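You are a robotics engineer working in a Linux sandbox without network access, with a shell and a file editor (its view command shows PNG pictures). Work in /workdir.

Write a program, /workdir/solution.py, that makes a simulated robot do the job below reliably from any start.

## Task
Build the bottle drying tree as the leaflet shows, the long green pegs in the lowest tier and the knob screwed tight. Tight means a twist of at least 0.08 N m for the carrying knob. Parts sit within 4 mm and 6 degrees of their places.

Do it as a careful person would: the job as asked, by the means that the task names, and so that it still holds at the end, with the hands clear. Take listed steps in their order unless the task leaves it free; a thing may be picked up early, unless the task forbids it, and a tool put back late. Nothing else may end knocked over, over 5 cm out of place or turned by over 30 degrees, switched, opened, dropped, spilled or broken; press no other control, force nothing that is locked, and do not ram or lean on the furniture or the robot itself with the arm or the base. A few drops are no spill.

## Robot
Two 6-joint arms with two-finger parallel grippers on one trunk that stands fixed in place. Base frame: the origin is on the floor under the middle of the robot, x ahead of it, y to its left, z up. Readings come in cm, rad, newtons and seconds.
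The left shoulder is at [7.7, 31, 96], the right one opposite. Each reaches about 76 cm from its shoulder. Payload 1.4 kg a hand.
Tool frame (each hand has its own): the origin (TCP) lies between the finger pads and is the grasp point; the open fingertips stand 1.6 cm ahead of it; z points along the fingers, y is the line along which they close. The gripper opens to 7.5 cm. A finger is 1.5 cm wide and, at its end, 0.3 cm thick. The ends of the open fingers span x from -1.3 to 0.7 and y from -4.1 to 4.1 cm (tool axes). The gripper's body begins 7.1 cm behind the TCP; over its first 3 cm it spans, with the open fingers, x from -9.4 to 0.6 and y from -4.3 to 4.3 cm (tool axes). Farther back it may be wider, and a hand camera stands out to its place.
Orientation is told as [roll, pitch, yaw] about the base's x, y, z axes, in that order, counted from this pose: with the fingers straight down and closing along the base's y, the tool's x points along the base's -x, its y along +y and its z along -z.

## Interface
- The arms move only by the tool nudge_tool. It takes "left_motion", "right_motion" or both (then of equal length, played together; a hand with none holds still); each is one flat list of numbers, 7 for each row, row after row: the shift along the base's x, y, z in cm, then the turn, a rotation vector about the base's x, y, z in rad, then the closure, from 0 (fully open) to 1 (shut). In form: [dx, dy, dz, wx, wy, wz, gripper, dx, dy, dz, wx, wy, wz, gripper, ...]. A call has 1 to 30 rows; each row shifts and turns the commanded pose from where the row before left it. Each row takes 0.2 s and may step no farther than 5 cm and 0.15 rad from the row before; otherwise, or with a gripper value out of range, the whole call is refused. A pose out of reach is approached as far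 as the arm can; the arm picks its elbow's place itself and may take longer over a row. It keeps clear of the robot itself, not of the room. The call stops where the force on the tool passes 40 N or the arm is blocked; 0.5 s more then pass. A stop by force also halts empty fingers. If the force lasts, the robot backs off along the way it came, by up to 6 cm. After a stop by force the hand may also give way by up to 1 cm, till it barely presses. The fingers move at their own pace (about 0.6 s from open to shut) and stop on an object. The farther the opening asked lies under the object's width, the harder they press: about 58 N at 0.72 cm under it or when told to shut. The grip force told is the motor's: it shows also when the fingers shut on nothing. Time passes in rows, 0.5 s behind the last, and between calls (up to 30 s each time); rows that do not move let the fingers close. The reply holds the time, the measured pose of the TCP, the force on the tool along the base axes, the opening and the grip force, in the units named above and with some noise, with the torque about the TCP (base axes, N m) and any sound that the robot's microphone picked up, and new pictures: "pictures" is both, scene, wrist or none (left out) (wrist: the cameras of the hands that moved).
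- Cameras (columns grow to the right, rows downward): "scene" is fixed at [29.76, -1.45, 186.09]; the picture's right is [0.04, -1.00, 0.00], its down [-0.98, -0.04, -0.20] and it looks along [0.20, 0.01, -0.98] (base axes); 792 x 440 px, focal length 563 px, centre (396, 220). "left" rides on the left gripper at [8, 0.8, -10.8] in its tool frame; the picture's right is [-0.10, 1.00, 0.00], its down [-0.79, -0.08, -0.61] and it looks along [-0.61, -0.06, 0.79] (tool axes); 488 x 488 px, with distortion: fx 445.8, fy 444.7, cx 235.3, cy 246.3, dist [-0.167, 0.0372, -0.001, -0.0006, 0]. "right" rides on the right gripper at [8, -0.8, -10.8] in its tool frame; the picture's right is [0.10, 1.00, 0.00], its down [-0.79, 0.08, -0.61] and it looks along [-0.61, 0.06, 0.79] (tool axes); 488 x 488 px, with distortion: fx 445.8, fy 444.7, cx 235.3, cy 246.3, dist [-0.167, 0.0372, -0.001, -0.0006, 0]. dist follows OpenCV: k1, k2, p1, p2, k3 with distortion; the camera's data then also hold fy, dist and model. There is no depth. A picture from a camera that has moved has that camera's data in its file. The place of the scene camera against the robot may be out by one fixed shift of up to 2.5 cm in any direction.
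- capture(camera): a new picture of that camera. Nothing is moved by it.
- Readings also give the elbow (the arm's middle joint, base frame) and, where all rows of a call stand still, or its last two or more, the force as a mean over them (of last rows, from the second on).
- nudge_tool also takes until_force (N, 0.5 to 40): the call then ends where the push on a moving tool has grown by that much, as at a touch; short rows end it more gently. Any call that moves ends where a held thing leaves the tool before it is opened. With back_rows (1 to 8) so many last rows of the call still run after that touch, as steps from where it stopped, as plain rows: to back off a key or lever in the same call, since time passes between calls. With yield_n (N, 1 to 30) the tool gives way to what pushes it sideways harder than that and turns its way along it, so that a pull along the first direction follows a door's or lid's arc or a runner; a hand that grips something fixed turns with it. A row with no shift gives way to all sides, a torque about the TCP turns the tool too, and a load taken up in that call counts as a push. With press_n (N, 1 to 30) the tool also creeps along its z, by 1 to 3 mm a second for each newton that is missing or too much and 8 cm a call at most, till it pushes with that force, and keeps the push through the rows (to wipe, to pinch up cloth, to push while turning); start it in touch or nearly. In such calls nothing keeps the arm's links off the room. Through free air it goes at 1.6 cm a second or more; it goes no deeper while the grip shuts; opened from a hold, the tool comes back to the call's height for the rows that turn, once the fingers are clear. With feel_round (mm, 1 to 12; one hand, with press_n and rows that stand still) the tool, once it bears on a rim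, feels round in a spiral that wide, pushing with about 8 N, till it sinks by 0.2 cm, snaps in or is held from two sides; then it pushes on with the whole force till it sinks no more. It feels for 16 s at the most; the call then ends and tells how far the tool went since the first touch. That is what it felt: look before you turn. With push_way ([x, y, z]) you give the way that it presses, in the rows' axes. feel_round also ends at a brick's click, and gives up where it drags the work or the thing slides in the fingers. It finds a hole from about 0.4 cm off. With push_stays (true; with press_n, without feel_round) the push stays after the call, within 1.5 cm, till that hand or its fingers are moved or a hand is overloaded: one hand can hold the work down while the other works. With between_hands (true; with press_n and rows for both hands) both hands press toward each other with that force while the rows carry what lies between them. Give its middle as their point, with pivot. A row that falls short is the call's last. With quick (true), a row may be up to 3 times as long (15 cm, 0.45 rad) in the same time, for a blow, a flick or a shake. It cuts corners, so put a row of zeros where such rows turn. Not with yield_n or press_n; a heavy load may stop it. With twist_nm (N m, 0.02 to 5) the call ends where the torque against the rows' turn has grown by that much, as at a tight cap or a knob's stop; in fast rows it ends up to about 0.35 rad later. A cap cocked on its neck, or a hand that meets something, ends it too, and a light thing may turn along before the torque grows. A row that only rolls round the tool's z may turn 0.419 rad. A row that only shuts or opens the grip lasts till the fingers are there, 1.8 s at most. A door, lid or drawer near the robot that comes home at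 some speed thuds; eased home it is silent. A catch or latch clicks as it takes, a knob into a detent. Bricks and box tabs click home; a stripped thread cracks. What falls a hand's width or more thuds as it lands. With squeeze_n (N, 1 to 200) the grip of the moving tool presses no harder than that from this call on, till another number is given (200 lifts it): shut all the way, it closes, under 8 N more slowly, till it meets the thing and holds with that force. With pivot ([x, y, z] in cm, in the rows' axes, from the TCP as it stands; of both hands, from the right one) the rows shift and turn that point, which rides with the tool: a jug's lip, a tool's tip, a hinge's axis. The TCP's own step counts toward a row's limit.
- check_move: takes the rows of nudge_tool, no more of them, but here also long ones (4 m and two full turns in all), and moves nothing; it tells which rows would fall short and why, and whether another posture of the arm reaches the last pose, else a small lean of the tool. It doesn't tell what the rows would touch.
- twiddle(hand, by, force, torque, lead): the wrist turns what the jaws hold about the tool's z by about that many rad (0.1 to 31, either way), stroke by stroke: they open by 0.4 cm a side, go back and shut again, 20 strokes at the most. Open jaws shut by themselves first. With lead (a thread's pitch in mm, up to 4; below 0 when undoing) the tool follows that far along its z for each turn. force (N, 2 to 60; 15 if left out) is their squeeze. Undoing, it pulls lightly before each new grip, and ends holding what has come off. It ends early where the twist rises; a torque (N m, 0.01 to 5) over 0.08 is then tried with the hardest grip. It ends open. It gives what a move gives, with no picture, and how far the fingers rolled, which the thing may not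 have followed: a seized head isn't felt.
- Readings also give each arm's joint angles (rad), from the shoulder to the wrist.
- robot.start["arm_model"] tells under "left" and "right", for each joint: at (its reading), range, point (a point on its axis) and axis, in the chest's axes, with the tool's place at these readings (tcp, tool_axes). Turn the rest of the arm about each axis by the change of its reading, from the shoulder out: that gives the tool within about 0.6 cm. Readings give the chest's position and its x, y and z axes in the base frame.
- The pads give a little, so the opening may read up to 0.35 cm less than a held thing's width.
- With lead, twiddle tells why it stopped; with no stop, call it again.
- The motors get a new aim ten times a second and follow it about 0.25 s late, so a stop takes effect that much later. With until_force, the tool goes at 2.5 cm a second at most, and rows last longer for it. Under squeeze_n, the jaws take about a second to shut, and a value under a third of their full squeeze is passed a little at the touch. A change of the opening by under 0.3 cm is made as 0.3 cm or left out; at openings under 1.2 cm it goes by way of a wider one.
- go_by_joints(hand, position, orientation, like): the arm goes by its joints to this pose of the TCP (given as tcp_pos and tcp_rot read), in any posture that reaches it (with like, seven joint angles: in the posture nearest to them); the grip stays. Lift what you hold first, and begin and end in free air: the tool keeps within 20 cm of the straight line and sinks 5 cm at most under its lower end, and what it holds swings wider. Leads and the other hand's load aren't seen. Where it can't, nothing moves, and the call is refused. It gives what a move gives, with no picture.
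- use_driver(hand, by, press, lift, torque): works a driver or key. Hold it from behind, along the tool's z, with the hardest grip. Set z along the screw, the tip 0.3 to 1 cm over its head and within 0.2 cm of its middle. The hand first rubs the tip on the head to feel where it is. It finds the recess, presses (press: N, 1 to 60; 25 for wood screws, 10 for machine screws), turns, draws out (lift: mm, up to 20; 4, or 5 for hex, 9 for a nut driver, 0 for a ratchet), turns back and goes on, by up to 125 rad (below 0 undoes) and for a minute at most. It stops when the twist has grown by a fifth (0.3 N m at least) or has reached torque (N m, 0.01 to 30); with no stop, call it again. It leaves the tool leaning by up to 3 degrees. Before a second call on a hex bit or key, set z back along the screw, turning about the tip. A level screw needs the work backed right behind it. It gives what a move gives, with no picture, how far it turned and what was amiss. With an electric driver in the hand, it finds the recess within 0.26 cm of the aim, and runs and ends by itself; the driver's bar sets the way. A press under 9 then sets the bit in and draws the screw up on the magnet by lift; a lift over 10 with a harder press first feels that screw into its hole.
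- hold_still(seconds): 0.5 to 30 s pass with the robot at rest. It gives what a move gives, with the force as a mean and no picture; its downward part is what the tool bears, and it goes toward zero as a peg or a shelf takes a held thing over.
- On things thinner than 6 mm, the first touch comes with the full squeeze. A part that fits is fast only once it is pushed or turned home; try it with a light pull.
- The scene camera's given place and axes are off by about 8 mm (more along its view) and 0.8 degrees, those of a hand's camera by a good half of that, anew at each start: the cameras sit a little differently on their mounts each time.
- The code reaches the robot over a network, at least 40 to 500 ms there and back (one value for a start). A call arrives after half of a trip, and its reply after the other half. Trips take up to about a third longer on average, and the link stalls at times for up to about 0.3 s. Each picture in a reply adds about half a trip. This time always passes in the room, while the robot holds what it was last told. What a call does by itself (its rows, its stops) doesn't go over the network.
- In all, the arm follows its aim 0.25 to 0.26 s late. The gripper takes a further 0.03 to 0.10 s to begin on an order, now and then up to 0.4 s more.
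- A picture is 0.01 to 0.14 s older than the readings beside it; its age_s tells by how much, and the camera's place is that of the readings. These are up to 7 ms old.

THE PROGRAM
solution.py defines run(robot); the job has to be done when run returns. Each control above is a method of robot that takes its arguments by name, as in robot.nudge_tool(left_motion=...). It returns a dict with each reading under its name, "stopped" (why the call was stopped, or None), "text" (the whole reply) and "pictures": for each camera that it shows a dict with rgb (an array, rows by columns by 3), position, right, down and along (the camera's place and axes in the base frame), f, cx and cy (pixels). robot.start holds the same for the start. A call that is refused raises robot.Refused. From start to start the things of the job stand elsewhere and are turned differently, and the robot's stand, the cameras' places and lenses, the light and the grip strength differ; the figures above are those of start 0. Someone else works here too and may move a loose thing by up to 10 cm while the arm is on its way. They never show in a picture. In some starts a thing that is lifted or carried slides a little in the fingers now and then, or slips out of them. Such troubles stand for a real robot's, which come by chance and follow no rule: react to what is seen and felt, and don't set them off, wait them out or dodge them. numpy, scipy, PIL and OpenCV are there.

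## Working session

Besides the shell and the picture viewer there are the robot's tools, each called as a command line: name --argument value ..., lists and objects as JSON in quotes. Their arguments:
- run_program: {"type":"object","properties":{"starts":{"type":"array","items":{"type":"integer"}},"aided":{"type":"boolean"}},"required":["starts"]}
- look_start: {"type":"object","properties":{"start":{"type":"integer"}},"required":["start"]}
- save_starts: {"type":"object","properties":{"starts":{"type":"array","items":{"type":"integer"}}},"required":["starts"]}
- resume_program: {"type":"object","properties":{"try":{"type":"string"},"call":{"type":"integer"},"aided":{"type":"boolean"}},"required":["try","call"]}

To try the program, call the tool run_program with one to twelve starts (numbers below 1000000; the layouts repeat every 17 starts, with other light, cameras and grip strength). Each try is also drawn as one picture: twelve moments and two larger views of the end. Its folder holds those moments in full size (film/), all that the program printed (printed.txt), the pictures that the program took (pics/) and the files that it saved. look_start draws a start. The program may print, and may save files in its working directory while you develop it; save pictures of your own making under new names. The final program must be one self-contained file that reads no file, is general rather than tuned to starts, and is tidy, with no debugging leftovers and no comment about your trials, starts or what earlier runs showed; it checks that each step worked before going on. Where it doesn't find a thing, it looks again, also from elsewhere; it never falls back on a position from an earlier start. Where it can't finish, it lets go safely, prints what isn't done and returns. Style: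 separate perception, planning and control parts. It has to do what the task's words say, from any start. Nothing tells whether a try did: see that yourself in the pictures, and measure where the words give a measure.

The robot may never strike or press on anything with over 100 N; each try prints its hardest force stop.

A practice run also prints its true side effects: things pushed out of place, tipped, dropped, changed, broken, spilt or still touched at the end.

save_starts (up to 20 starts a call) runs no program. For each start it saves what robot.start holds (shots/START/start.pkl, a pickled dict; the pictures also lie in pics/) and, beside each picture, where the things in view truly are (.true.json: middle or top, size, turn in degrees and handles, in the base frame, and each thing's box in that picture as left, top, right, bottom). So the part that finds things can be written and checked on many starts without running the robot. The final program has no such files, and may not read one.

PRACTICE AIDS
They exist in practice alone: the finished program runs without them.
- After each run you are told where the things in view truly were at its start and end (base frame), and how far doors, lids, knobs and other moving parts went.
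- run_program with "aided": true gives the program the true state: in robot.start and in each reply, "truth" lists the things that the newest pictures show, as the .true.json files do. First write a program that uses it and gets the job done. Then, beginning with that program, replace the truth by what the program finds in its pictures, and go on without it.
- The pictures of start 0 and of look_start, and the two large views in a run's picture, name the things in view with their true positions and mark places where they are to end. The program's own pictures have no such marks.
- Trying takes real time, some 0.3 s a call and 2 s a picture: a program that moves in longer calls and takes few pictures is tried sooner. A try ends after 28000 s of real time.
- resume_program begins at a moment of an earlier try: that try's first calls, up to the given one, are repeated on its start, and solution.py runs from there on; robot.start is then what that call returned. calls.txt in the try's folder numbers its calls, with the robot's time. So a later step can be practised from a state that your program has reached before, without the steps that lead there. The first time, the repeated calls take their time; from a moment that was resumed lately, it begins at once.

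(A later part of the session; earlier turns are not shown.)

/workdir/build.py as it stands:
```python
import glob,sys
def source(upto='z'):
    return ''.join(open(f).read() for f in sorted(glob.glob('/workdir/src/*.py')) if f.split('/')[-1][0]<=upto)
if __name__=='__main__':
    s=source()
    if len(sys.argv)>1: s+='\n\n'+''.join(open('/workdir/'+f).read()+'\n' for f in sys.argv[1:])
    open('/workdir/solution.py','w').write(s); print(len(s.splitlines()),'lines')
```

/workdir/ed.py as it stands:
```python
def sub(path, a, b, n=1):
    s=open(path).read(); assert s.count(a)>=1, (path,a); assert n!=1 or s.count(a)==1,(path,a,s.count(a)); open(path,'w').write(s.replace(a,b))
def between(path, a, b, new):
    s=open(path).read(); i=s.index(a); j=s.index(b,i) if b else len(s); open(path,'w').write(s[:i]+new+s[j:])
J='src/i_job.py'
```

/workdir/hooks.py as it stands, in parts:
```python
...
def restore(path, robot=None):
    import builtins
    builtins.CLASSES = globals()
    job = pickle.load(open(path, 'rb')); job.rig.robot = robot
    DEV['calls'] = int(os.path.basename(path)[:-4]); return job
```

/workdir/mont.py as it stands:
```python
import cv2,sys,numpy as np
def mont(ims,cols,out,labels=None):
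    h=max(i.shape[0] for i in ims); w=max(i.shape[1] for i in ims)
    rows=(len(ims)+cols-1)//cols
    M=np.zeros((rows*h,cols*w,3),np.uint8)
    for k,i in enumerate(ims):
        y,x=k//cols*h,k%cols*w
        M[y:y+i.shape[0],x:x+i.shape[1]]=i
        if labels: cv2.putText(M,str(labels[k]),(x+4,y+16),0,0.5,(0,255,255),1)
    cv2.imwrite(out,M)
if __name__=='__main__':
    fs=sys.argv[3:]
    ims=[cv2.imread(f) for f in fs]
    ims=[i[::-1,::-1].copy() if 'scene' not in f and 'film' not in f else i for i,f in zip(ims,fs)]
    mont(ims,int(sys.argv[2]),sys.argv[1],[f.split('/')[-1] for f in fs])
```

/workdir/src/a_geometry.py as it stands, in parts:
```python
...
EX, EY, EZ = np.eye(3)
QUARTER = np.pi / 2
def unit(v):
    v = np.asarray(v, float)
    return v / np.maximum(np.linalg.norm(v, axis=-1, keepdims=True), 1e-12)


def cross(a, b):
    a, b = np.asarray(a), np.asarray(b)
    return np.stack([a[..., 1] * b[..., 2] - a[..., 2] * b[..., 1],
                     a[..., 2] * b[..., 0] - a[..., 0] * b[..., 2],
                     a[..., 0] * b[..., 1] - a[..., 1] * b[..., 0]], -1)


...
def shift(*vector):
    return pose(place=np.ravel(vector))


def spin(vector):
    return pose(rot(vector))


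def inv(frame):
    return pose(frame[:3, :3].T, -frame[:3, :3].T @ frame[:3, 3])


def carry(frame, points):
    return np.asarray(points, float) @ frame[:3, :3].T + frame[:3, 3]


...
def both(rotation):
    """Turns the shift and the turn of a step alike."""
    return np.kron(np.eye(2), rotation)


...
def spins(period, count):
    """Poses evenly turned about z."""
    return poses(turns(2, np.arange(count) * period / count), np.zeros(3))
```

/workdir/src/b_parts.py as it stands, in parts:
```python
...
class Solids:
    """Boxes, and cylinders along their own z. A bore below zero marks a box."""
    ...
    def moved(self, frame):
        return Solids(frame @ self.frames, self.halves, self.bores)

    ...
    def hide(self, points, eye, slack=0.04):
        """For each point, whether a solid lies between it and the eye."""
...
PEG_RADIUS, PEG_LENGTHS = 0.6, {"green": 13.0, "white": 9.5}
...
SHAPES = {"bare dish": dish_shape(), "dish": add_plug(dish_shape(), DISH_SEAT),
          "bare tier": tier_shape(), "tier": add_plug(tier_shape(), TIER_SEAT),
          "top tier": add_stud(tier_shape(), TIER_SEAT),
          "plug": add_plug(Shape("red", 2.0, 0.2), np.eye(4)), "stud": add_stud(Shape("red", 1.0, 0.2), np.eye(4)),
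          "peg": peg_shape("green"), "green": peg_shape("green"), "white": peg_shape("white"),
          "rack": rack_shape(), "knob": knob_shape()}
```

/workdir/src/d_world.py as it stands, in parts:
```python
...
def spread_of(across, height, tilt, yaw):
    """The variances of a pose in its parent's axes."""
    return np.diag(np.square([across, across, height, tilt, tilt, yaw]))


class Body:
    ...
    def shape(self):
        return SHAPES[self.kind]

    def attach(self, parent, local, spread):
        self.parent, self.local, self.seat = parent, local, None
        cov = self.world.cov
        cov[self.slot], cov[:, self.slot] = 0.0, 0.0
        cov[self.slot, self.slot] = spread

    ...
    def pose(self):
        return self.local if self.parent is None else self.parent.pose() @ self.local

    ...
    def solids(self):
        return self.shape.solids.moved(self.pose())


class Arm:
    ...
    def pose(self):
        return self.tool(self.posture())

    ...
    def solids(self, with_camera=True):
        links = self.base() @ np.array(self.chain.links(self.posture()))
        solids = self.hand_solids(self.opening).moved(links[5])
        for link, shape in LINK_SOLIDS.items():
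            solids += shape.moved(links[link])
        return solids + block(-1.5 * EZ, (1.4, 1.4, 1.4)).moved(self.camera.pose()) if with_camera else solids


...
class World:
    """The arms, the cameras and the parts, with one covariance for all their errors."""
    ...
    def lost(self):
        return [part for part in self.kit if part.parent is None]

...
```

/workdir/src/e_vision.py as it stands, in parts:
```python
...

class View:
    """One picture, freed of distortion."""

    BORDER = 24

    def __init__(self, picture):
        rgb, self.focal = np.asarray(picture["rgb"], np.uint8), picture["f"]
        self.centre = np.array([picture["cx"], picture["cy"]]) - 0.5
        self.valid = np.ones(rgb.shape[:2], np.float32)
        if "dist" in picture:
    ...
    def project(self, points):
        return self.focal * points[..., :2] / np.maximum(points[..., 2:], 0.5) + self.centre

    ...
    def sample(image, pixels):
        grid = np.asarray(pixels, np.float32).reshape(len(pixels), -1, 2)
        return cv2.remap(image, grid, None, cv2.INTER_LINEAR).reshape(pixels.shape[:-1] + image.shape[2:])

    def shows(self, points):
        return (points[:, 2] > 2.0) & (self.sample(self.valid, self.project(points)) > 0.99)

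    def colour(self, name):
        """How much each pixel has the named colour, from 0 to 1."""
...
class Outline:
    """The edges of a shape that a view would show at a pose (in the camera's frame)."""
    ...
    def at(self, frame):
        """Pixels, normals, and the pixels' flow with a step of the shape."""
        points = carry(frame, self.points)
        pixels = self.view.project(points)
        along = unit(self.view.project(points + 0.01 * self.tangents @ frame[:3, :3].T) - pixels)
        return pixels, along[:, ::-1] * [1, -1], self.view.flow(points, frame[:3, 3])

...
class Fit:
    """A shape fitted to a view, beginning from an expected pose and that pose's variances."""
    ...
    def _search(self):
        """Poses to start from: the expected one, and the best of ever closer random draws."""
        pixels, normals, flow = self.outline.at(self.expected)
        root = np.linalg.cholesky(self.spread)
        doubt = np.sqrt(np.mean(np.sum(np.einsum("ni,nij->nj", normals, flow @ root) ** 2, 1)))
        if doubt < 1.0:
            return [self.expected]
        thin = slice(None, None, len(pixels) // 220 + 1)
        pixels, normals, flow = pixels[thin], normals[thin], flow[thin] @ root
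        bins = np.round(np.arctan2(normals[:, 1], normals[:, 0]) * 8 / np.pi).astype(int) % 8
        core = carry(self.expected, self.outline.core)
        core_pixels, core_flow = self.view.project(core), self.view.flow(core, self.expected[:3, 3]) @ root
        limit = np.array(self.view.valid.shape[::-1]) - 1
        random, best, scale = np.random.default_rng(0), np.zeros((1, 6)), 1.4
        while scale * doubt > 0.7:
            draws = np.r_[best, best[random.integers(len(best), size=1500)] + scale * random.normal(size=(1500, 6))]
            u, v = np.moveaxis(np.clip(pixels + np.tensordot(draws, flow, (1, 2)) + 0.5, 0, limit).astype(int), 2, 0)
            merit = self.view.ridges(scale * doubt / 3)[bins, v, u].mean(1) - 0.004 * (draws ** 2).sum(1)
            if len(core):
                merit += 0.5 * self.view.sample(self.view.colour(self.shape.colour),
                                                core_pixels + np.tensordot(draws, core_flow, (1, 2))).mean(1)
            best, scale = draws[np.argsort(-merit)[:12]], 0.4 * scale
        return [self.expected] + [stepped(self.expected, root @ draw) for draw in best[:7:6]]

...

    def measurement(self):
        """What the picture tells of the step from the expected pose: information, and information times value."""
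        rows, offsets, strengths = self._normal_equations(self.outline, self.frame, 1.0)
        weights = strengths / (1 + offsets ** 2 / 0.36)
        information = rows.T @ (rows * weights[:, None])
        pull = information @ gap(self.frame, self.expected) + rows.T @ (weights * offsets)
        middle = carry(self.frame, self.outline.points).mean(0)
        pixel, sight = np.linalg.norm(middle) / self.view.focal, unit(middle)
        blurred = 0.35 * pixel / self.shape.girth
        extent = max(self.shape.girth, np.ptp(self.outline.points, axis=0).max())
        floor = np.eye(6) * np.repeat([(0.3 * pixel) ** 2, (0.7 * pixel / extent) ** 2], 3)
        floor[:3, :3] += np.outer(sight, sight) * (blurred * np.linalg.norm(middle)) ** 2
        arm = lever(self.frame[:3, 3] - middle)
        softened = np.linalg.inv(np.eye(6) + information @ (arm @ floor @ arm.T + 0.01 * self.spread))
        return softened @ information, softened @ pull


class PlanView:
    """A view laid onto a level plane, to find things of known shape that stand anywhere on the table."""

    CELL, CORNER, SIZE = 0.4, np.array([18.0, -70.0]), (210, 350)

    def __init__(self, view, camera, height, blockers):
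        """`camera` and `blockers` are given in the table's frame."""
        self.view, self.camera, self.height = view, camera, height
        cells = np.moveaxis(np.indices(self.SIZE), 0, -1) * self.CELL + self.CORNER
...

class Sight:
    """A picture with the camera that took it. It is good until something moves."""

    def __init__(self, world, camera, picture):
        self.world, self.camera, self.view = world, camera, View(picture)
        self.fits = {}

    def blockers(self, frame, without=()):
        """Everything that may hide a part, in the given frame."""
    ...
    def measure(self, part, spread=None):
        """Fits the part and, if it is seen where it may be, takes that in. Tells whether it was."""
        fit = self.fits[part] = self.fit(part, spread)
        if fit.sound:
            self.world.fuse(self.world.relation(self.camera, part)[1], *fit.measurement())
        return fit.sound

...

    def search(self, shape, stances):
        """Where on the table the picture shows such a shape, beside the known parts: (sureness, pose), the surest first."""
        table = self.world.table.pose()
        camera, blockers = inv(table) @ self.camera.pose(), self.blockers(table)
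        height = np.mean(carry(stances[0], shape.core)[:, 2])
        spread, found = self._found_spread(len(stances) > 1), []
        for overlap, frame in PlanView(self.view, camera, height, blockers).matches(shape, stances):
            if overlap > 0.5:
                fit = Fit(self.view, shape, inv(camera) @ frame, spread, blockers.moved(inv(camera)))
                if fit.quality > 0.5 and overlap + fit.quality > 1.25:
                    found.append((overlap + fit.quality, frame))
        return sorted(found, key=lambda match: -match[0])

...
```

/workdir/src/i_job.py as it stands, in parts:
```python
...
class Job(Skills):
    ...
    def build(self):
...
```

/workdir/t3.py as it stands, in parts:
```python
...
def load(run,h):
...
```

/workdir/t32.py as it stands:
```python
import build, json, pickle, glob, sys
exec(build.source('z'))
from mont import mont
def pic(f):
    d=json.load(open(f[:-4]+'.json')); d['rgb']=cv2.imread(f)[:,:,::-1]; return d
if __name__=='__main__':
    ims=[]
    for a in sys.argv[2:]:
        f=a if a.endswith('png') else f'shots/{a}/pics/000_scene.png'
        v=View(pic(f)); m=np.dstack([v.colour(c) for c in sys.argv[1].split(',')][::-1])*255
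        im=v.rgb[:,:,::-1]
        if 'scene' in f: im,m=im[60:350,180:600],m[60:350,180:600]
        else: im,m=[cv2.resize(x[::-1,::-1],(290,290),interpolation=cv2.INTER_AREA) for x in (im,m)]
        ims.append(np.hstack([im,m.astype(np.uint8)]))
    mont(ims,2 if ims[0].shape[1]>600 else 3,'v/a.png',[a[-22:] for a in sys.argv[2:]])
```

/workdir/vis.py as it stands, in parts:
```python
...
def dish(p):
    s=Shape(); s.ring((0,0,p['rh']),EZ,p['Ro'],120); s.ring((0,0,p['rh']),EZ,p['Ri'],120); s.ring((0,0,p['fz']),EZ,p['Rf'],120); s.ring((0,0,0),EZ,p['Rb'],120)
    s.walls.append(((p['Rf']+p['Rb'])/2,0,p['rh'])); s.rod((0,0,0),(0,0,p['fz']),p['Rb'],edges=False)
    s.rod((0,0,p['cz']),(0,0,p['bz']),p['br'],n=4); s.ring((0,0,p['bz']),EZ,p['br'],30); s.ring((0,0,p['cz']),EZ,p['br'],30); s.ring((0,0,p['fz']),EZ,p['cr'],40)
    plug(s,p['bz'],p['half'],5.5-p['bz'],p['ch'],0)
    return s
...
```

```bash
cd /workdir && python3 - <<'E'
from ed import *
V='src/e_vision.py'
between(V,'class PlanView:','class Sight:','''class Scan:
    """Tries a shape at all places on the table in a view. The camera and all solids are given in the table's frame."""

    STEP, TILE = 0.8, 12.0
    PLACES = np.array([(x, y, 0.0) for x in np.arange(26.0, 98.0, STEP) for y in np.arange(-64.0, 64.0, STEP)
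                       if np.hypot(x, max(abs(y) - 30, 0)) < 92])

    def __init__(self, view, camera, shape):
        self.view, self.inward, self.eye, self.shape = view, inv(camera), camera[:3, 3], shape
        self.colour = view.colour(shape.colour)
        distance = np.clip(self.eye[2] / max(-camera[2, 2], 0.1), 25.0, np.linalg.norm(self.eye - [55.0, 0.0, 0.0]) + 25.0)
        self.step_size = self.STEP * view.focal / distance

    def pixels(self, points):
        return self.view.project(carry(self.inward, points))

    def open_places(self, height, blockers, alike):
        """Where a thing's middle at this height would be in sight, near its colour, and not mistakable for a known part."""
        middles = self.PLACES + height * EZ
        near = cv2.blur(self.colour, (int(2 * self.step_size) + 1,) * 2)
        middles = middles[self.view.shows(carry(self.inward, middles)) & (self.view.sample(near, self.pixels(middles)) > 0.3)]
        behind = self.eye + (middles - self.eye) * self.eye[2] / (self.eye[2] - height)
        return middles[~blockers.hide(middles, self.eye) & ~alike.hide(behind, self.eye, -0.3)] * [1, 1, 0]

    def candidates(self, stances, places):
        """The poses at which the shape best meets its colour and the picture's edges: a few of each tile, the best first."""
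        ridges, found = self.view.ridges(0.7 * self.step_size), []
        limit = np.array(self.colour.shape[::-1]) - 1
        tiles = (places[:, :2] // self.TILE) @ [1000, 1]
        for tile in np.unique(tiles):
            here, best = places[tiles == tile], []
            for stance in stances:
                tint = self.view.sample(self.colour, self.pixels(here[:, None] + carry(stance, self.shape.core))).mean(1)
                if tint.max() < 0.55:
                    continue
                spots, tint = here[tint >= 0.55], tint[tint >= 0.55]
                frame = shift(spots.mean(0)) @ stance
                outline = Outline(self.view, self.shape, self.inward @ frame, Solids())
                if len(outline.points) < Fit.FEWEST_POINTS:
                    continue
                thin = slice(None, None, len(outline.points) // 120 + 1)
                bins = direction_bins(outline.at(self.inward @ frame)[1][thin])
                pixels = self.pixels(spots[:, None] + carry(stance, outline.points[thin]))
                u, v = np.moveaxis(np.clip(pixels + 0.5, 0, limit).astype(int), 2, 0)
                merit = ridges[bins, v, u].mean(1) + 0.5 * tint
                best.append((merit.max(), shift(spots[merit.argmax()]) @ stance))
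            found += sorted(best, key=lambda each: -each[0])[:3]
        return [frame for _, frame in sorted(found, key=lambda each: -each[0])]


''')
sub(V,'''        bins = np.round(np.arctan2(normals[:, 1], normals[:, 0]) * 8 / np.pi).astype(int) % 8
''','''        bins = direction_bins(normals)
''')
sub(V,'''class View:
''','''def direction_bins(normals):
    return np.round(np.arctan2(normals[:, 1], normals[:, 0]) * 8 / np.pi).astype(int) % 8


class View:
''')
sub(V,'''    def measurement(self):''','''    def contrast(self):
        """How little of the shape's colour there is just outside of it."""
        points = carry(self.frame, self.outline.points)
        across = 0.5 * unit(cross(points, self.outline.tangents @ self.frame[:3, :3].T))
        around = np.r_[points + across, points - across]
        around = around[~self.shape.solids.moved(self.frame).hide(2 * around, np.zeros(3), -0.3) & self.view.shows(around)]
        return 1 - self.view.sample(self.view.colour(self.shape.colour), self.view.project(around)).mean() if len(around) else 0.0

    def measurement(self):''')
between(V,'    def search(self, shape, stances):',None,'''    def search(self, shape, stances, spread):
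        """Where the picture shows such a shape beside the known parts: (sureness, pose on the table), the surest first."""
        world, table = self.world, self.world.table.pose()
        camera, blockers = inv(table) @ self.camera.pose(), self.blockers(table)
        alike = sum((part.solids() for part in world.parts if part.shape.colour == shape.colour and part is not world.dish), Solids())
        scan, axes, found = Scan(self.view, camera, shape), both(camera[:3, :3].T), []
        height = max(carry(stance, shape.core)[:, 2].mean() for stance in stances)
        for frame in scan.candidates(stances, scan.open_places(height, blockers, alike.moved(inv(table))))[:9]:
            fit = Fit(self.view, shape, inv(camera) @ frame, axes @ spread @ axes.T, blockers.moved(inv(camera)))
            if fit.sound and fit.share > 0.3:
                found.append((fit.quality + 0.3 * fit.tint + 0.5 * fit.contrast() - 0.01 * fit.surprise, frame, fit))
        return sorted(found, key=lambda match: -match[0])
''')
E
cat > t33.py <<'E'
import build, json, pickle, glob, sys, time
exec(build.source('z'))
from t30 import racks
np.set_printoptions(precision=2,suppress=True,linewidth=170)
ST={"bare dish": spins(0, 1), "rack": spins(np.pi, 15), "knob": spins(0, 1),"bare tier": spins(QUARTER, 6)}
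out=[]
for d in sorted(glob.glob('shots/*'),key=lambda d:int(d.split('/')[1]))[int(sys.argv[1])::2]:
    st=pickle.load(open(d+'/start.pkl','rb')); t=json.load(open(d+'/pics/000_scene.true.json'))
    w=World(st); s=Sight(w,w.scene_camera,st['pictures']['scene']); t0=time.time()
    L=pickle.load(open('layouts.pkl','rb'))[int(d[6:])%17]
    for p in w.lost():
        if p.kind not in ST: continue
        turning=len(ST[p.kind])>1
        F=s.search(p.shape,ST[p.kind],spread_of(0.6,1.0,0.015,0.15 if turning else 0.001))
        T=[np.array(x[1:3]) for x in L if p.kind.split()[-1] in x[0]]
        first=True
        for sure,frame,fit in F:
            true=min(np.linalg.norm(frame[:2,3]-q) for q in T)<5
            out.append((d[6:],p.kind,true,first,sure,fit.quality,fit.tint,fit.contrast(),fit.share,frame[:2,3].round().tolist())); first=False
        F=[f for f in F if min(np.linalg.norm(f[1][:2,3]-q) for q in T)<5]
        if F:
            p.attach(w.table,F[0][1],spread_of(4.0, 0.01, 0.002, 0.5 if turning else 0.001)); A=both(s.camera.pose()[:3,:3].T); s.measure(p,A@spread_of(0.6,1.0,0.015,0.15 if turning else 0.001)@A.T)
    if w.lost(): print(d,[p.kind for p in w.lost()],round(time.time()-t0,1),flush=True)
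pickle.dump(out,open(f'v/s{sys.argv[1]}.pkl','wb'))
E
cat > t34.py <<'E'
import pickle,numpy as np
O=pickle.load(open('v/s0.pkl','rb'))+pickle.load(open('v/s1.pkl','rb'))
for k in ('bare dish','rack','bare tier','knob'):
    T=sorted([o for o in O if o[1]==k and o[2] and o[3]],key=lambda o:o[4]); F=sorted([o for o in O if o[1]==k and not o[2]],key=lambda o:-o[4])
    print(k,len(T),'true',np.percentile([o[4] for o in T],[0,3,10,50]).round(2))
    for o in T[:3]+F[:4]: print('    ',o[0],o[2],o[3],np.round(o[4:9],2),o[9])
E
export OMP_NUM_THREADS=1; time (python3 t33.py 0 > v/o0.txt &  python3 t33.py 1 > v/o1.txt; wait); cat v/o0.txt v/o1.txt; python3 t34.py
```

```text
Traceback (most recent call last):
Traceback (most recent call last):
  File "/workdir/t33.py", line 2, in <module>
    exec(build.source('z'))
    ~~~~^^^^^^^^^^^^^^^^^^^
  File "/workdir/t33.py", line 2, in <module>
    exec(build.source('z'))
    ~~~~^^^^^^^^^^^^^^^^^^^
  File "<string>", line 959, in <module>
  File "<string>", line 959, in <module>
  File "<string>", line 963, in Scan
  File "<string>", line 963, in Scan
NameError: name 'STEP' is not defined
NameError: name 'STEP' is not defined

real	0m0.596s
user	0m0.800s
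sys	0m0.129s
Traceback (most recent call last):
  File "/workdir/t34.py", line 2, in <module>
    O=pickle.load(open('v/s0.pkl','rb'))+pickle.load(open('v/s1.pkl','rb'))
                  ~~~~^^^^^^^^^^^^^^^^^
FileNotFoundError: [Errno 2] No such file or directory: 'v/s0.pkl'
```

```bash
cd /workdir && python3 - <<'E'
from ed import *
V='src/e_vision.py'
between(V,'    PLACES = np.array([(x, y, 0.0) for x in np.arange(26.0','    def __init__(self, view, camera, shape)','''    PLACES = np.mgrid[26:98:STEP, -64:64:STEP, 0:1].reshape(3, -1).T
    PLACES = PLACES[np.hypot(PLACES[:, 0], np.maximum(np.abs(PLACES[:, 1]) - 30, 0)) < 92]

''')
E
export OMP_NUM_THREADS=1; time (python3 t33.py 0 > v/o0.txt &  python3 t33.py 1 > v/o1.txt; wait); cat v/o0.txt v/o1.txt; python3 t34.py
```

```text
shots/4 ['bare dish'] 4.5
shots/106 ['bare dish'] 3.9
shots/140 ['bare tier'] 7.0
shots/13 ['bare tier'] 4.1
shots/111 ['rack', 'bare tier'] 3.9
shots/123 ['bare dish'] 6.0
shots/129 ['bare dish'] 5.8
shots/131 ['rack'] 7.4
shots/135 ['bare dish'] 6.3
shots/143 ['bare dish', 'rack', 'rack', 'bare tier', 'bare tier', 'bare tier', 'knob'] 0.1
shots/145 ['knob'] 6.1
shots/157 ['bare dish', 'bare tier'] 5.0
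bare dish 70 true [1.44 1.5  1.54 1.61]
     111 True True [1.44 0.68 0.94 1.   0.78] [57.0, 6.0]
     125 True True [1.5  0.82 1.   1.   1.  ] [53.0, -2.0]
     131 True True [1.5  0.72 1.   1.   1.  ] [60.0, -5.0]
     136 False False [1.42 0.82 0.99 1.   1.  ] [60.0, -5.0]
     118 False False [1.35 0.77 1.   1.   1.  ] [48.0, 6.0]
     146 False False [1.33 0.86 1.   1.   1.  ] [55.0, -13.0]
     13 False False [1.28 0.87 1.   1.   1.  ] [59.0, -1.0]
rack 150 true [1.37 1.46 1.52 1.65]
     140 True True [1.37 0.63 0.83 1.   0.67] [44.0, 26.0]
     155 True True [1.37 0.72 0.6  1.   1.  ] [48.0, -36.0]
     139 True True [1.43 0.76 0.7  1.   0.71] [44.0, 29.0]
     12 False False [1.56 0.92 1.   0.81 0.6 ] [37.0, -30.0]
     153 False False [1.54 0.91 1.   0.79 0.51] [48.0, -27.0]
     151 False False [1.4  0.78 0.94 1.   0.85] [46.0, 26.0]
     151 False False [1.39 0.77 0.92 1.   1.  ] [44.0, 23.0]
bare tier 224 true [1.22 1.52 1.56 1.61]
     118 True True [1.22 0.57 0.66 0.92 1.  ] [73.0, 29.0]
     4 True True [1.4  0.77 1.   0.96 0.54] [56.0, 27.0]
     151 True True [1.44 0.66 1.   0.99 1.  ] [62.0, 38.0]
     116 False False [1.63 0.86 1.   1.   1.  ] [63.0, -12.0]
     116 False False [1.63 0.86 1.   1.   1.  ] [63.0, -12.0]
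     157 False True [1.27 0.58 1.   0.78 0.5 ] [38.0, 6.0]
     115 False False [1.16 0.56 0.67 0.82 1.  ] [81.0, -12.0]
knob 73 true [1.44 1.49 1.52 1.57]
     106 True True [1.44 0.86 1.   0.56 1.  ] [34.0, -28.0]
     158 True True [1.48 0.83 1.   0.7  1.  ] [66.0, -52.0]
     149 True True [1.49 0.81 1.   0.77 1.  ] [68.0, -35.0]
     13 False False [1.55 0.85 1.   0.96 0.53] [37.0, 41.0]
     144 False True [1.54 0.76 0.97 0.99 0.42] [72.0, -26.0]
     13 False False [1.53 0.74 1.   1.   0.58] [26.0, 44.0]
     107 False True [1.53 0.98 1.   0.67 0.49] [28.0, 22.0]
real	3m46.759s
user	7m2.674s
sys	0m1.978s
```

```bash
cd /workdir && cat > t35.py <<'E'
import build, json, pickle, glob, sys, time
exec(build.source('z')); exec(open('hooks.py').read().split('_measure =')[0])
from t32 import pic
def lying(kind, tilt, twist=0.0, above=0.0):
    frame = spin(EY * np.radians(tilt)) @ spin(EZ * twist); middle = carry(frame, SHAPES[kind].core).mean(0)
    return shift(-middle[0], -middle[1], above - carry(frame, SHAPES[kind].points)[:, 2].min()) @ frame
ST={k:spins(np.pi,24)@lying(k,90,0,0.9) for k in PEG_LENGTHS}
for k in ('tier','top tier'): ST[k]=np.r_[spins(QUARTER,6),spins(2*np.pi,24)@lying(k,116,np.pi/4),spins(2*np.pi,24)@lying(k,58,np.pi/4)]
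ST['knob']=np.r_[spins(0,1),[lying('knob',180)],spins(2*np.pi,18)@lying('knob',90),spins(2*np.pi,18)@lying('knob',62)]
SP={'green':spread_of(1.0,1.5,0.15,0.1),'white':spread_of(1.0,1.5,0.15,0.1)}
NAME={'green':'long','white':'short','tier':'tree tier','top tier':'top tier','knob':'knob'}
for s in sys.argv[1:]:
    R=f'runs/022_start{s}'
    T=json.loads(open(R+'/truth.txt').read().strip().split('\n')[-1].split(' ',1)[1])
    cks=[l.split() for l in open(R+'/log.txt') if l.startswith('== CHECK')]
    views=[(int(c[2]),'scene') for c in cks if c[3]=='drop'][-1:]+[(int(c[2]),c[4]) for c in cks if c[3]=='view'][::2]
    for c,side in views:
        job=restore(f'{R}/ck/{c}.pkl'); w=job.world
        f=glob.glob(f'{R}/pics/{c:03d}_{side}.png') or glob.glob(f'{R}/pics/{c+1:03d}_{side}.png')
        sight=Sight(w,w.scene_camera if side=='scene' else w.arms[side].camera,pic(f[0]))
        off=np.array(next(t for t in T if 'dish' in t['name'])['centre'])-w.dish.pose()[:3,3]; off[2]=74-w.table.local[2,3]
        line=[]; t0=time.time()
        for kind in sorted({p.kind for p in w.lost()}):
            F=sight.search(SHAPES[kind],ST[kind],SP.get(kind,spread_of(0.7,0.7,0.12,0.15))); seen=[]
            for sure,frame,fit in F:
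                m=carry(sight.camera.pose()@fit.frame,SHAPES[kind].core).mean(0)+off
                if any(np.linalg.norm(m-x)<2.5 for x in seen): continue
                seen.append(m); d=min([np.linalg.norm(m-t['centre']) for t in T if NAME[kind] in t['name'] and (t['tilt']>8 or kind not in PEG_LENGTHS)]+[99])
                line.append(f"{kind[:3]}{'+' if d<3 else '!'}{sure:.2f}"+('' if d<3 else f"(q{fit.quality:.1f} sh{fit.share:.1f} c{fit.contrast():.1f} {m[:2].round()})"))
        print(s,c,side,f'{time.time()-t0:.0f}s',' '.join(line),flush=True)
E
export OMP_NUM_THREADS=1; time (python3 t35.py 18 102 > v/o0.txt &  python3 t35.py 29 122 > v/o1.txt; wait); cat v/o0.txt v/o1.txt
```

```text
Traceback (most recent call last):
  File "/workdir/t35.py", line 18, in <module>
    job=restore(f'{R}/ck/{c}.pkl'); w=job.world
        ^^^^^^^
NameError: name 'restore' is not defined
Traceback (most recent call last):
  File "/workdir/t35.py", line 18, in <module>
    job=restore(f'{R}/ck/{c}.pkl'); w=job.world
        ^^^^^^^
NameError: name 'restore' is not defined

real	0m0.817s
user	0m0.848s
sys	0m0.172s
```

```bash
cd /workdir && sed -i "s/exec(open('hooks.py').read().split('_measure =')\[0\])/exec('import pickle,os\\\\nDEV={}\\\\ndef restore'+open('hooks.py').read().split('def restore')[1]); np.set_printoptions(precision=2,suppress=True)/" t35.py && export OMP_NUM_THREADS=1; time (python3 t35.py 18 102 > v/o0.txt &  python3 t35.py 29 122 > v/o1.txt; wait); cat v/o0.txt v/o1.txt
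```

```text
Traceback (most recent call last):
  File "/workdir/t35.py", line 20, in <module>
    sight=Sight(w,w.scene_camera if side=='scene' else w.arms[side].camera,pic(f[0]))
                                                                               ~^^^
IndexError: list index out of range
Traceback (most recent call last):
  File "/workdir/t35.py", line 20, in <module>
    sight=Sight(w,w.scene_camera if side=='scene' else w.arms[side].camera,pic(f[0]))
                                                                               ~^^^
IndexError: list index out of range

real	0m0.535s
user	0m0.744s
sys	0m0.088s
```

```bash
cd /workdir && ls runs/022_start18/pics | grep png | tail -26 | tr '\n' ' '; grep "CHECK" runs/022_start18/log.txt | tail -22 | awk '{printf "%s ",$3}'; tail -4 runs/022_start18/calls.txt
```

```text
269_left.png 279_scene.png 282_right.png 291_scene.png 294_right.png 303_scene.png 305_right.png 307_right.png 309_right.png 311_right.png 313_right.png 315_right.png 318_right.png 320_right.png 323_left.png 325_left.png 327_left.png 329_left.png 331_left.png 334_left.png 336_left.png 338_left.png 340_left.png 342_left.png 344_left.png 346_left.png 252 264 266 268 270 272 274 276 278 280 283 285 287 289 291 293 295 297 299 301 303 305 303 814.3 s capture
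304 819.1 s nudge_tool
305 819.3 s capture
306 826.0 s nudge_tool
```

```bash
cd /workdir && cat >> t32.py <<'E'
def picture_of(R,c):
    caps=[int(l.split()[0]) for l in open(R+'/calls.txt') if 'capture' in l]
    fs=[f for f in sorted(glob.glob(R+'/pics/*.png'),key=lambda f:int(f.split('/')[-1].split('_')[0])) if '/000_' not in f]
    assert len(fs)==len(caps),(len(fs),len(caps))
    return fs[caps.index(c)]
E
sed -i "s/from t32 import pic/from t32 import pic,picture_of/; s/f=glob.glob(f'{R}\/pics.*/f=[picture_of(R,c)]/" t35.py; export OMP_NUM_THREADS=1; time (python3 t35.py 18 102 > v/o0.txt &  python3 t35.py 29 122 > v/o1.txt; wait); cat v/o0.txt v/o1.txt
```

```text
18 264 scene 7s gre+1.74 gre+1.70 gre+1.66 kno!1.35(q0.7 sh0.8 c0.9 [40. 10.]) kno!1.31(q0.6 sh0.9 c0.9 [ 52. -22.]) kno!1.24(q0.6 sh1.0 c1.0 [61. 22.]) tie+1.63 tie!1.59(q0.8 sh1.0 c1.0 [ 56. -26.]) tie!0.88(q0.5 sh0.6 c0.3 [57.  1.]) top+1.69 top!1.49(q0.8 sh1.0 c0.8 [64. 24.]) top!0.93(q0.6 sh0.7 c0.2 [56.  2.]) whi+1.63 whi+1.61 whi+1.50 whi!1.38(q0.9 sh1.0 c0.4 [83. 17.])
18 266 right 5s gre!1.63(q0.9 sh0.6 c1.0 [ 44. -17.]) gre+1.62 gre+1.42 gre+1.25 kno+1.30 tie!1.45(q0.7 sh0.7 c1.0 [ 56. -26.]) top+1.58 whi+1.49 whi!1.38(q1.0 sh0.8 c0.3 [81. -6.]) whi!1.13(q0.7 sh0.8 c0.4 [82.  5.])
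18 270 right 4s kno+1.26 kno!1.23(q0.6 sh1.0 c0.9 [89. -8.]) top!1.09(q0.5 sh1.0 c1.0 [88. -9.]) whi!1.41(q0.9 sh1.0 c0.4 [ 82. -10.]) whi!1.36(q0.9 sh0.9 c0.3 [ 82. -15.]) whi!1.21(q0.8 sh0.3 c0.3 [89. 26.]) whi!1.21(q0.9 sh0.5 c0.0 [ 92. -20.])
18 274 right 4s tie!1.48(q0.7 sh0.7 c1.0 [ 56. -26.]) top+1.63
18 278 right 1s kno!1.15(q0.5 sh0.5 c0.8 [ 88. -60.]) whi!1.37(q0.8 sh0.7 c0.5 [ 84. -20.]) whi!1.34(q0.9 sh1.0 c0.4 [ 88. -19.]) whi!0.86(q0.6 sh0.8 c0.3 [ 89. -55.])
18 283 left 5s gre+1.68 gre+1.54 kno!1.36(q0.6 sh0.5 c0.9 [60. 22.]) tie!1.08(q0.5 sh0.5 c0.8 [58. -0.]) tie!1.06(q0.5 sh0.7 c0.5 [52.  5.]) top!1.26(q0.7 sh0.5 c0.8 [63. 24.]) top!1.08(q0.5 sh0.5 c0.7 [58. -0.]) top!1.05(q0.5 sh0.8 c0.5 [52.  5.]) whi+1.64 whi+1.45 whi!1.03(q0.5 sh0.5 c0.9 [ 45. -11.])
18 287 left 4s tie+1.69 top!1.58(q0.8 sh0.9 c0.9 [64. 24.]) whi+1.62 whi!1.43(q0.9 sh1.0 c0.4 [82. 11.]) whi!1.40(q0.9 sh0.9 c0.3 [83. 16.]) whi!1.25(q0.8 sh0.5 c0.3 [ 83. -14.])
18 291 left 3s kno!1.22(q0.5 sh0.7 c0.9 [61. 23.]) tie+1.64 tie+0.82 top!1.40(q0.7 sh0.4 c0.7 [63. 24.]) top!1.05(q0.5 sh0.4 c0.7 [60. 24.]) top!0.81(q0.5 sh0.4 c0.5 [61. 26.])
18 295 left 2s whi!1.27(q0.8 sh1.0 c0.5 [93. 23.])
18 299 left 7s gre+1.70 kno!1.37(q0.7 sh0.3 c0.9 [ 92. -43.]) kno!1.25(q0.5 sh0.4 c1.0 [ 53. -22.]) tie!1.20(q0.6 sh0.9 c0.9 [ 90. -11.]) tie!1.06(q0.5 sh0.9 c0.9 [86. -8.]) tie!1.01(q0.5 sh0.5 c0.5 [57.  4.]) tie!0.93(q0.5 sh0.6 c0.8 [ 93. -13.]) top!1.19(q0.5 sh0.9 c0.9 [ 90. -12.]) top!1.17(q0.5 sh0.9 c1.0 [84. -9.]) top!1.07(q0.5 sh0.5 c0.6 [57.  4.]) whi+1.59 whi!1.38(q0.9 sh0.8 c0.4 [81. -7.]) whi!1.33(q0.9 sh1.0 c0.3 [ 81. -14.]) whi!1.31(q0.7 sh0.4 c0.7 [82. 12.])
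18 303 left 7s gre+1.68 kno!1.21(q0.5 sh0.6 c1.0 [ 54. -22.]) kno!1.11(q0.5 sh0.5 c0.8 [ 92. -44.]) tie!1.20(q0.5 sh0.8 c1.0 [84. -9.]) tie!1.17(q0.5 sh1.0 c0.9 [ 90. -11.]) top!1.18(q0.5 sh0.9 c1.0 [84. -9.]) top!1.18(q0.5 sh1.0 c0.9 [ 90. -11.]) top!1.06(q0.5 sh1.0 c0.8 [ 92. -13.]) whi+1.55 whi!1.42(q0.9 sh0.8 c0.4 [81. -7.]) whi!1.35(q0.7 sh0.4 c0.7 [82. 10.]) whi!1.32(q0.9 sh1.0 c0.3 [ 81. -15.]) whi!1.30(q0.9 sh1.0 c0.3 [ 92. -24.])
102 164 scene 5s gre+1.53 gre!1.43(q0.7 sh0.8 c0.9 [48.  7.]) kno!1.52(q0.8 sh0.7 c1.0 [ 54. -10.]) kno!1.33(q0.6 sh0.9 c0.9 [46.  6.]) kno!1.26(q0.6 sh1.0 c0.9 [70. 21.]) kno!1.24(q0.6 sh1.0 c0.9 [70. 26.]) tie+1.68 tie!0.85(q0.5 sh0.4 c0.1 [51. -7.])
102 166 right 4s gre+1.65 gre!1.50(q0.8 sh0.5 c1.0 [41.  9.]) kno!1.36(q0.7 sh0.5 c0.8 [46.  6.]) kno!1.25(q0.5 sh0.8 c1.0 [55. -9.]) kno!1.21(q0.5 sh0.5 c0.9 [ 52. -19.]) tie!0.84(q0.6 sh0.7 c0.0 [50. -6.])
102 171 right 3s kno!1.26(q0.5 sh0.8 c1.0 [54. -9.]) kno!1.24(q0.6 sh1.0 c1.0 [ 86. -14.]) kno!1.18(q0.5 sh0.6 c1.0 [ 77. -33.]) tie!1.21(q0.5 sh1.0 c1.0 [ 85. -15.]) tie!1.03(q0.5 sh1.0 c0.9 [ 82. -15.])
102 175 right 0s 
102 179 right 1s kno!1.20(q0.5 sh0.3 c0.8 [ 90. -28.]) kno!1.14(q0.6 sh0.8 c0.9 [ 77. -34.]) tie!0.91(q0.5 sh0.7 c0.9 [ 83. -15.])
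102 184 left 4s gre+1.53 gre!1.40(q0.7 sh0.8 c1.0 [48.  6.]) gre!1.08(q0.5 sh0.9 c1.0 [51.  6.]) kno!1.30(q0.5 sh0.3 c1.0 [70. 26.])
102 188 left 4s gre!1.28(q0.6 sh0.6 c0.8 [57. 19.]) gre!1.16(q0.5 sh0.6 c0.7 [57. 20.]) gre!1.15(q0.5 sh0.8 c0.7 [60. 19.]) tie+1.63
102 192 left 1s 
102 196 left 2s tie+1.61 tie!0.98(q0.5 sh0.4 c0.6 [79. 22.])
102 201 right 4s gre+1.61 gre!1.36(q0.7 sh0.5 c0.8 [59. 35.]) gre!1.00(q0.5 sh0.4 c0.3 [64. 43.]) gre!0.95(q0.6 sh0.3 c0.1 [66. 47.]) kno!1.26(q0.5 sh0.8 c1.0 [ 55. -10.]) kno!1.16(q0.5 sh0.8 c0.8 [46.  7.])
102 205 right 4s gre+1.70 gre!1.62(q0.8 sh0.9 c1.0 [48.  9.]) gre!1.30(q0.6 sh0.5 c0.7 [60. 36.]) gre!1.05(q0.7 sh0.3 c0.1 [66. 48.]) kno!1.23(q0.5 sh0.8 c1.0 [ 55. -10.]) tie!0.77(q0.5 sh0.5 c0.2 [59. -8.])
29 270 scene 7s gre+1.70 gre+1.67 gre+1.67 kno+1.54 kno!1.39(q0.7 sh1.0 c1.0 [ 53. -27.]) kno!1.28(q0.6 sh0.9 c0.9 [47. 14.]) tie!1.58(q0.8 sh1.0 c1.0 [ 56. -25.]) tie+1.23 tie!0.93(q0.6 sh0.5 c0.0 [51. -3.]) tie!0.84(q0.5 sh0.8 c0.2 [58. -4.]) tie!0.75(q0.5 sh0.4 c0.0 [48. -2.]) top+1.67 top!1.20(q0.8 sh0.8 c0.1 [55.  4.]) top!0.88(q0.5 sh0.9 c0.3 [59. -3.]) top!0.85(q0.6 sh0.4 c0.0 [51. -3.]) whi+1.77 whi+1.57 whi+1.46 whi+1.41 whi!1.33(q0.8 sh1.0 c0.4 [ 84. -18.]) whi!1.28(q0.8 sh1.0 c0.4 [ 92. -18.])
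29 272 right 5s gre+1.72 gre+1.67 kno!1.48(q0.8 sh0.4 c0.9 [ 54. -21.]) kno!1.23(q0.5 sh0.6 c1.0 [30. -2.]) kno!1.20(q0.5 sh1.0 c0.9 [41. 10.]) tie!1.73(q0.9 sh0.3 c1.0 [ 56. -25.]) tie!0.85(q0.5 sh0.6 c0.2 [52. -4.]) top+1.73 top!0.81(q0.5 sh0.6 c0.1 [52. -3.]) whi+1.56 whi+1.46 whi+1.27
29 276 right 4s kno+1.28 kno!1.23(q0.6 sh1.0 c1.0 [86. -5.]) tie!1.12(q0.5 sh1.0 c0.9 [86. -5.]) tie!1.01(q0.5 sh1.0 c0.8 [91. -4.]) top!1.14(q0.5 sh1.0 c0.9 [87. -5.]) top!1.08(q0.5 sh1.0 c0.9 [85. -8.]) top!1.01(q0.5 sh1.0 c0.8 [90. -4.]) whi!1.43(q1.0 sh0.9 c0.5 [81. -6.]) whi!1.39(q1.0 sh0.6 c0.3 [81. 18.]) whi!1.32(q0.9 sh1.0 c0.3 [ 85. -17.]) whi!1.25(q0.9 sh1.0 c0.2 [ 90. -17.]) whi!0.92(q0.5 sh0.4 c0.2 [90. 30.])
29 280 right 3s kno!1.30(q0.5 sh0.4 c0.9 [ 52. -23.]) tie!1.54(q0.7 sh0.7 c1.0 [ 56. -25.]) top+1.72
29 284 right 1s kno+1.54 whi!1.13(q0.6 sh0.7 c0.5 [ 91. -19.]) whi!0.82(q0.6 sh0.4 c0.5 [ 86. -60.])
29 289 left 5s gre+1.63 tie+1.38 tie!0.96(q0.6 sh0.4 c0.3 [54. -3.]) top!1.29(q0.8 sh0.9 c0.5 [56.  4.]) whi+1.57 whi+1.51
29 293 left 4s kno!1.41(q0.7 sh0.4 c0.9 [79. -4.]) top!1.15(q0.7 sh0.6 c0.3 [55.  4.]) whi!1.37(q0.9 sh1.0 c0.4 [81. 10.]) whi!1.36(q1.0 sh1.0 c0.4 [81. 14.]) whi!1.29(q1.0 sh0.5 c0.0 [91. -9.]) whi!1.20(q0.8 sh0.5 c0.5 [86. 16.])
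29 297 left 2s 
29 301 left 1s whi!1.18(q0.8 sh0.4 c0.3 [81. 23.]) whi!1.17(q0.7 sh0.5 c0.4 [85. 23.])
29 306 right 6s gre+1.35 kno!1.20(q0.5 sh0.5 c1.0 [49. 14.]) tie!1.14(q0.5 sh0.5 c0.9 [64.  9.]) top!1.06(q0.5 sh0.5 c0.6 [52.  6.]) whi!1.39(q1.0 sh0.8 c0.3 [79.  5.]) whi+1.38 whi!1.35(q0.9 sh1.0 c0.4 [80. 17.]) whi!1.34(q0.9 sh1.0 c0.3 [91. 29.]) whi+1.21 whi!1.20(q0.7 sh0.8 c0.7 [41. 15.])
29 310 right 7s gre+1.31 kno!1.19(q0.5 sh0.5 c0.9 [48. 13.]) tie!0.71(q0.5 sh0.4 c0.0 [51.  5.]) whi+1.39 whi!1.38(q1.0 sh0.8 c0.3 [80.  5.]) whi!1.36(q0.9 sh1.0 c0.4 [80. 17.]) whi!1.34(q0.9 sh1.0 c0.3 [91. 28.]) whi!1.24(q0.9 sh0.5 c0.0 [91.  5.]) whi+1.21
122 174 scene 5s gre+1.64 gre!1.34(q0.7 sh1.0 c1.0 [32. -1.]) tie!1.70(q0.9 sh1.0 c1.0 [ 82. -18.]) tie+1.45 tie!0.81(q0.5 sh0.4 c0.0 [53.  2.]) top+1.71 top!1.40(q0.8 sh1.0 c0.8 [51. 17.]) top!0.78(q0.6 sh0.4 c0.0 [52.  2.])
122 180 right 4s 
122 185 right 4s tie!1.70(q0.9 sh0.8 c1.0 [ 82. -17.]) tie!1.05(q0.5 sh0.9 c0.7 [ 84. -17.]) top+1.71
122 189 right 0s 
122 193 right 0s 
122 198 left 5s gre+1.75 gre+1.69 tie+1.46 tie!0.70(q0.5 sh0.7 c0.0 [52.  2.]) top!1.28(q0.7 sh0.6 c0.6 [51. 17.]) top!0.77(q0.5 sh0.6 c0.1 [53.  3.])
122 202 left 4s tie!1.03(q0.5 sh1.0 c0.9 [83.  8.]) top!1.10(q0.5 sh1.0 c0.9 [85.  8.]) top!1.07(q0.5 sh1.0 c0.8 [91.  5.])
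122 206 left 0s 
122 210 left 0s 
122 214 left 5s tie!1.67(q0.9 sh0.8 c1.0 [ 82. -18.]) tie+1.49 tie!1.25(q0.6 sh0.7 c0.9 [ 84. -19.]) top+1.69
122 218 left 5s tie!1.67(q0.9 sh0.9 c1.0 [ 82. -18.]) tie!1.27(q0.5 sh0.8 c0.9 [ 84. -19.]) tie+0.93 top+1.66
real	1m24.085s
user	2m32.847s
sys	0m0.629s
```

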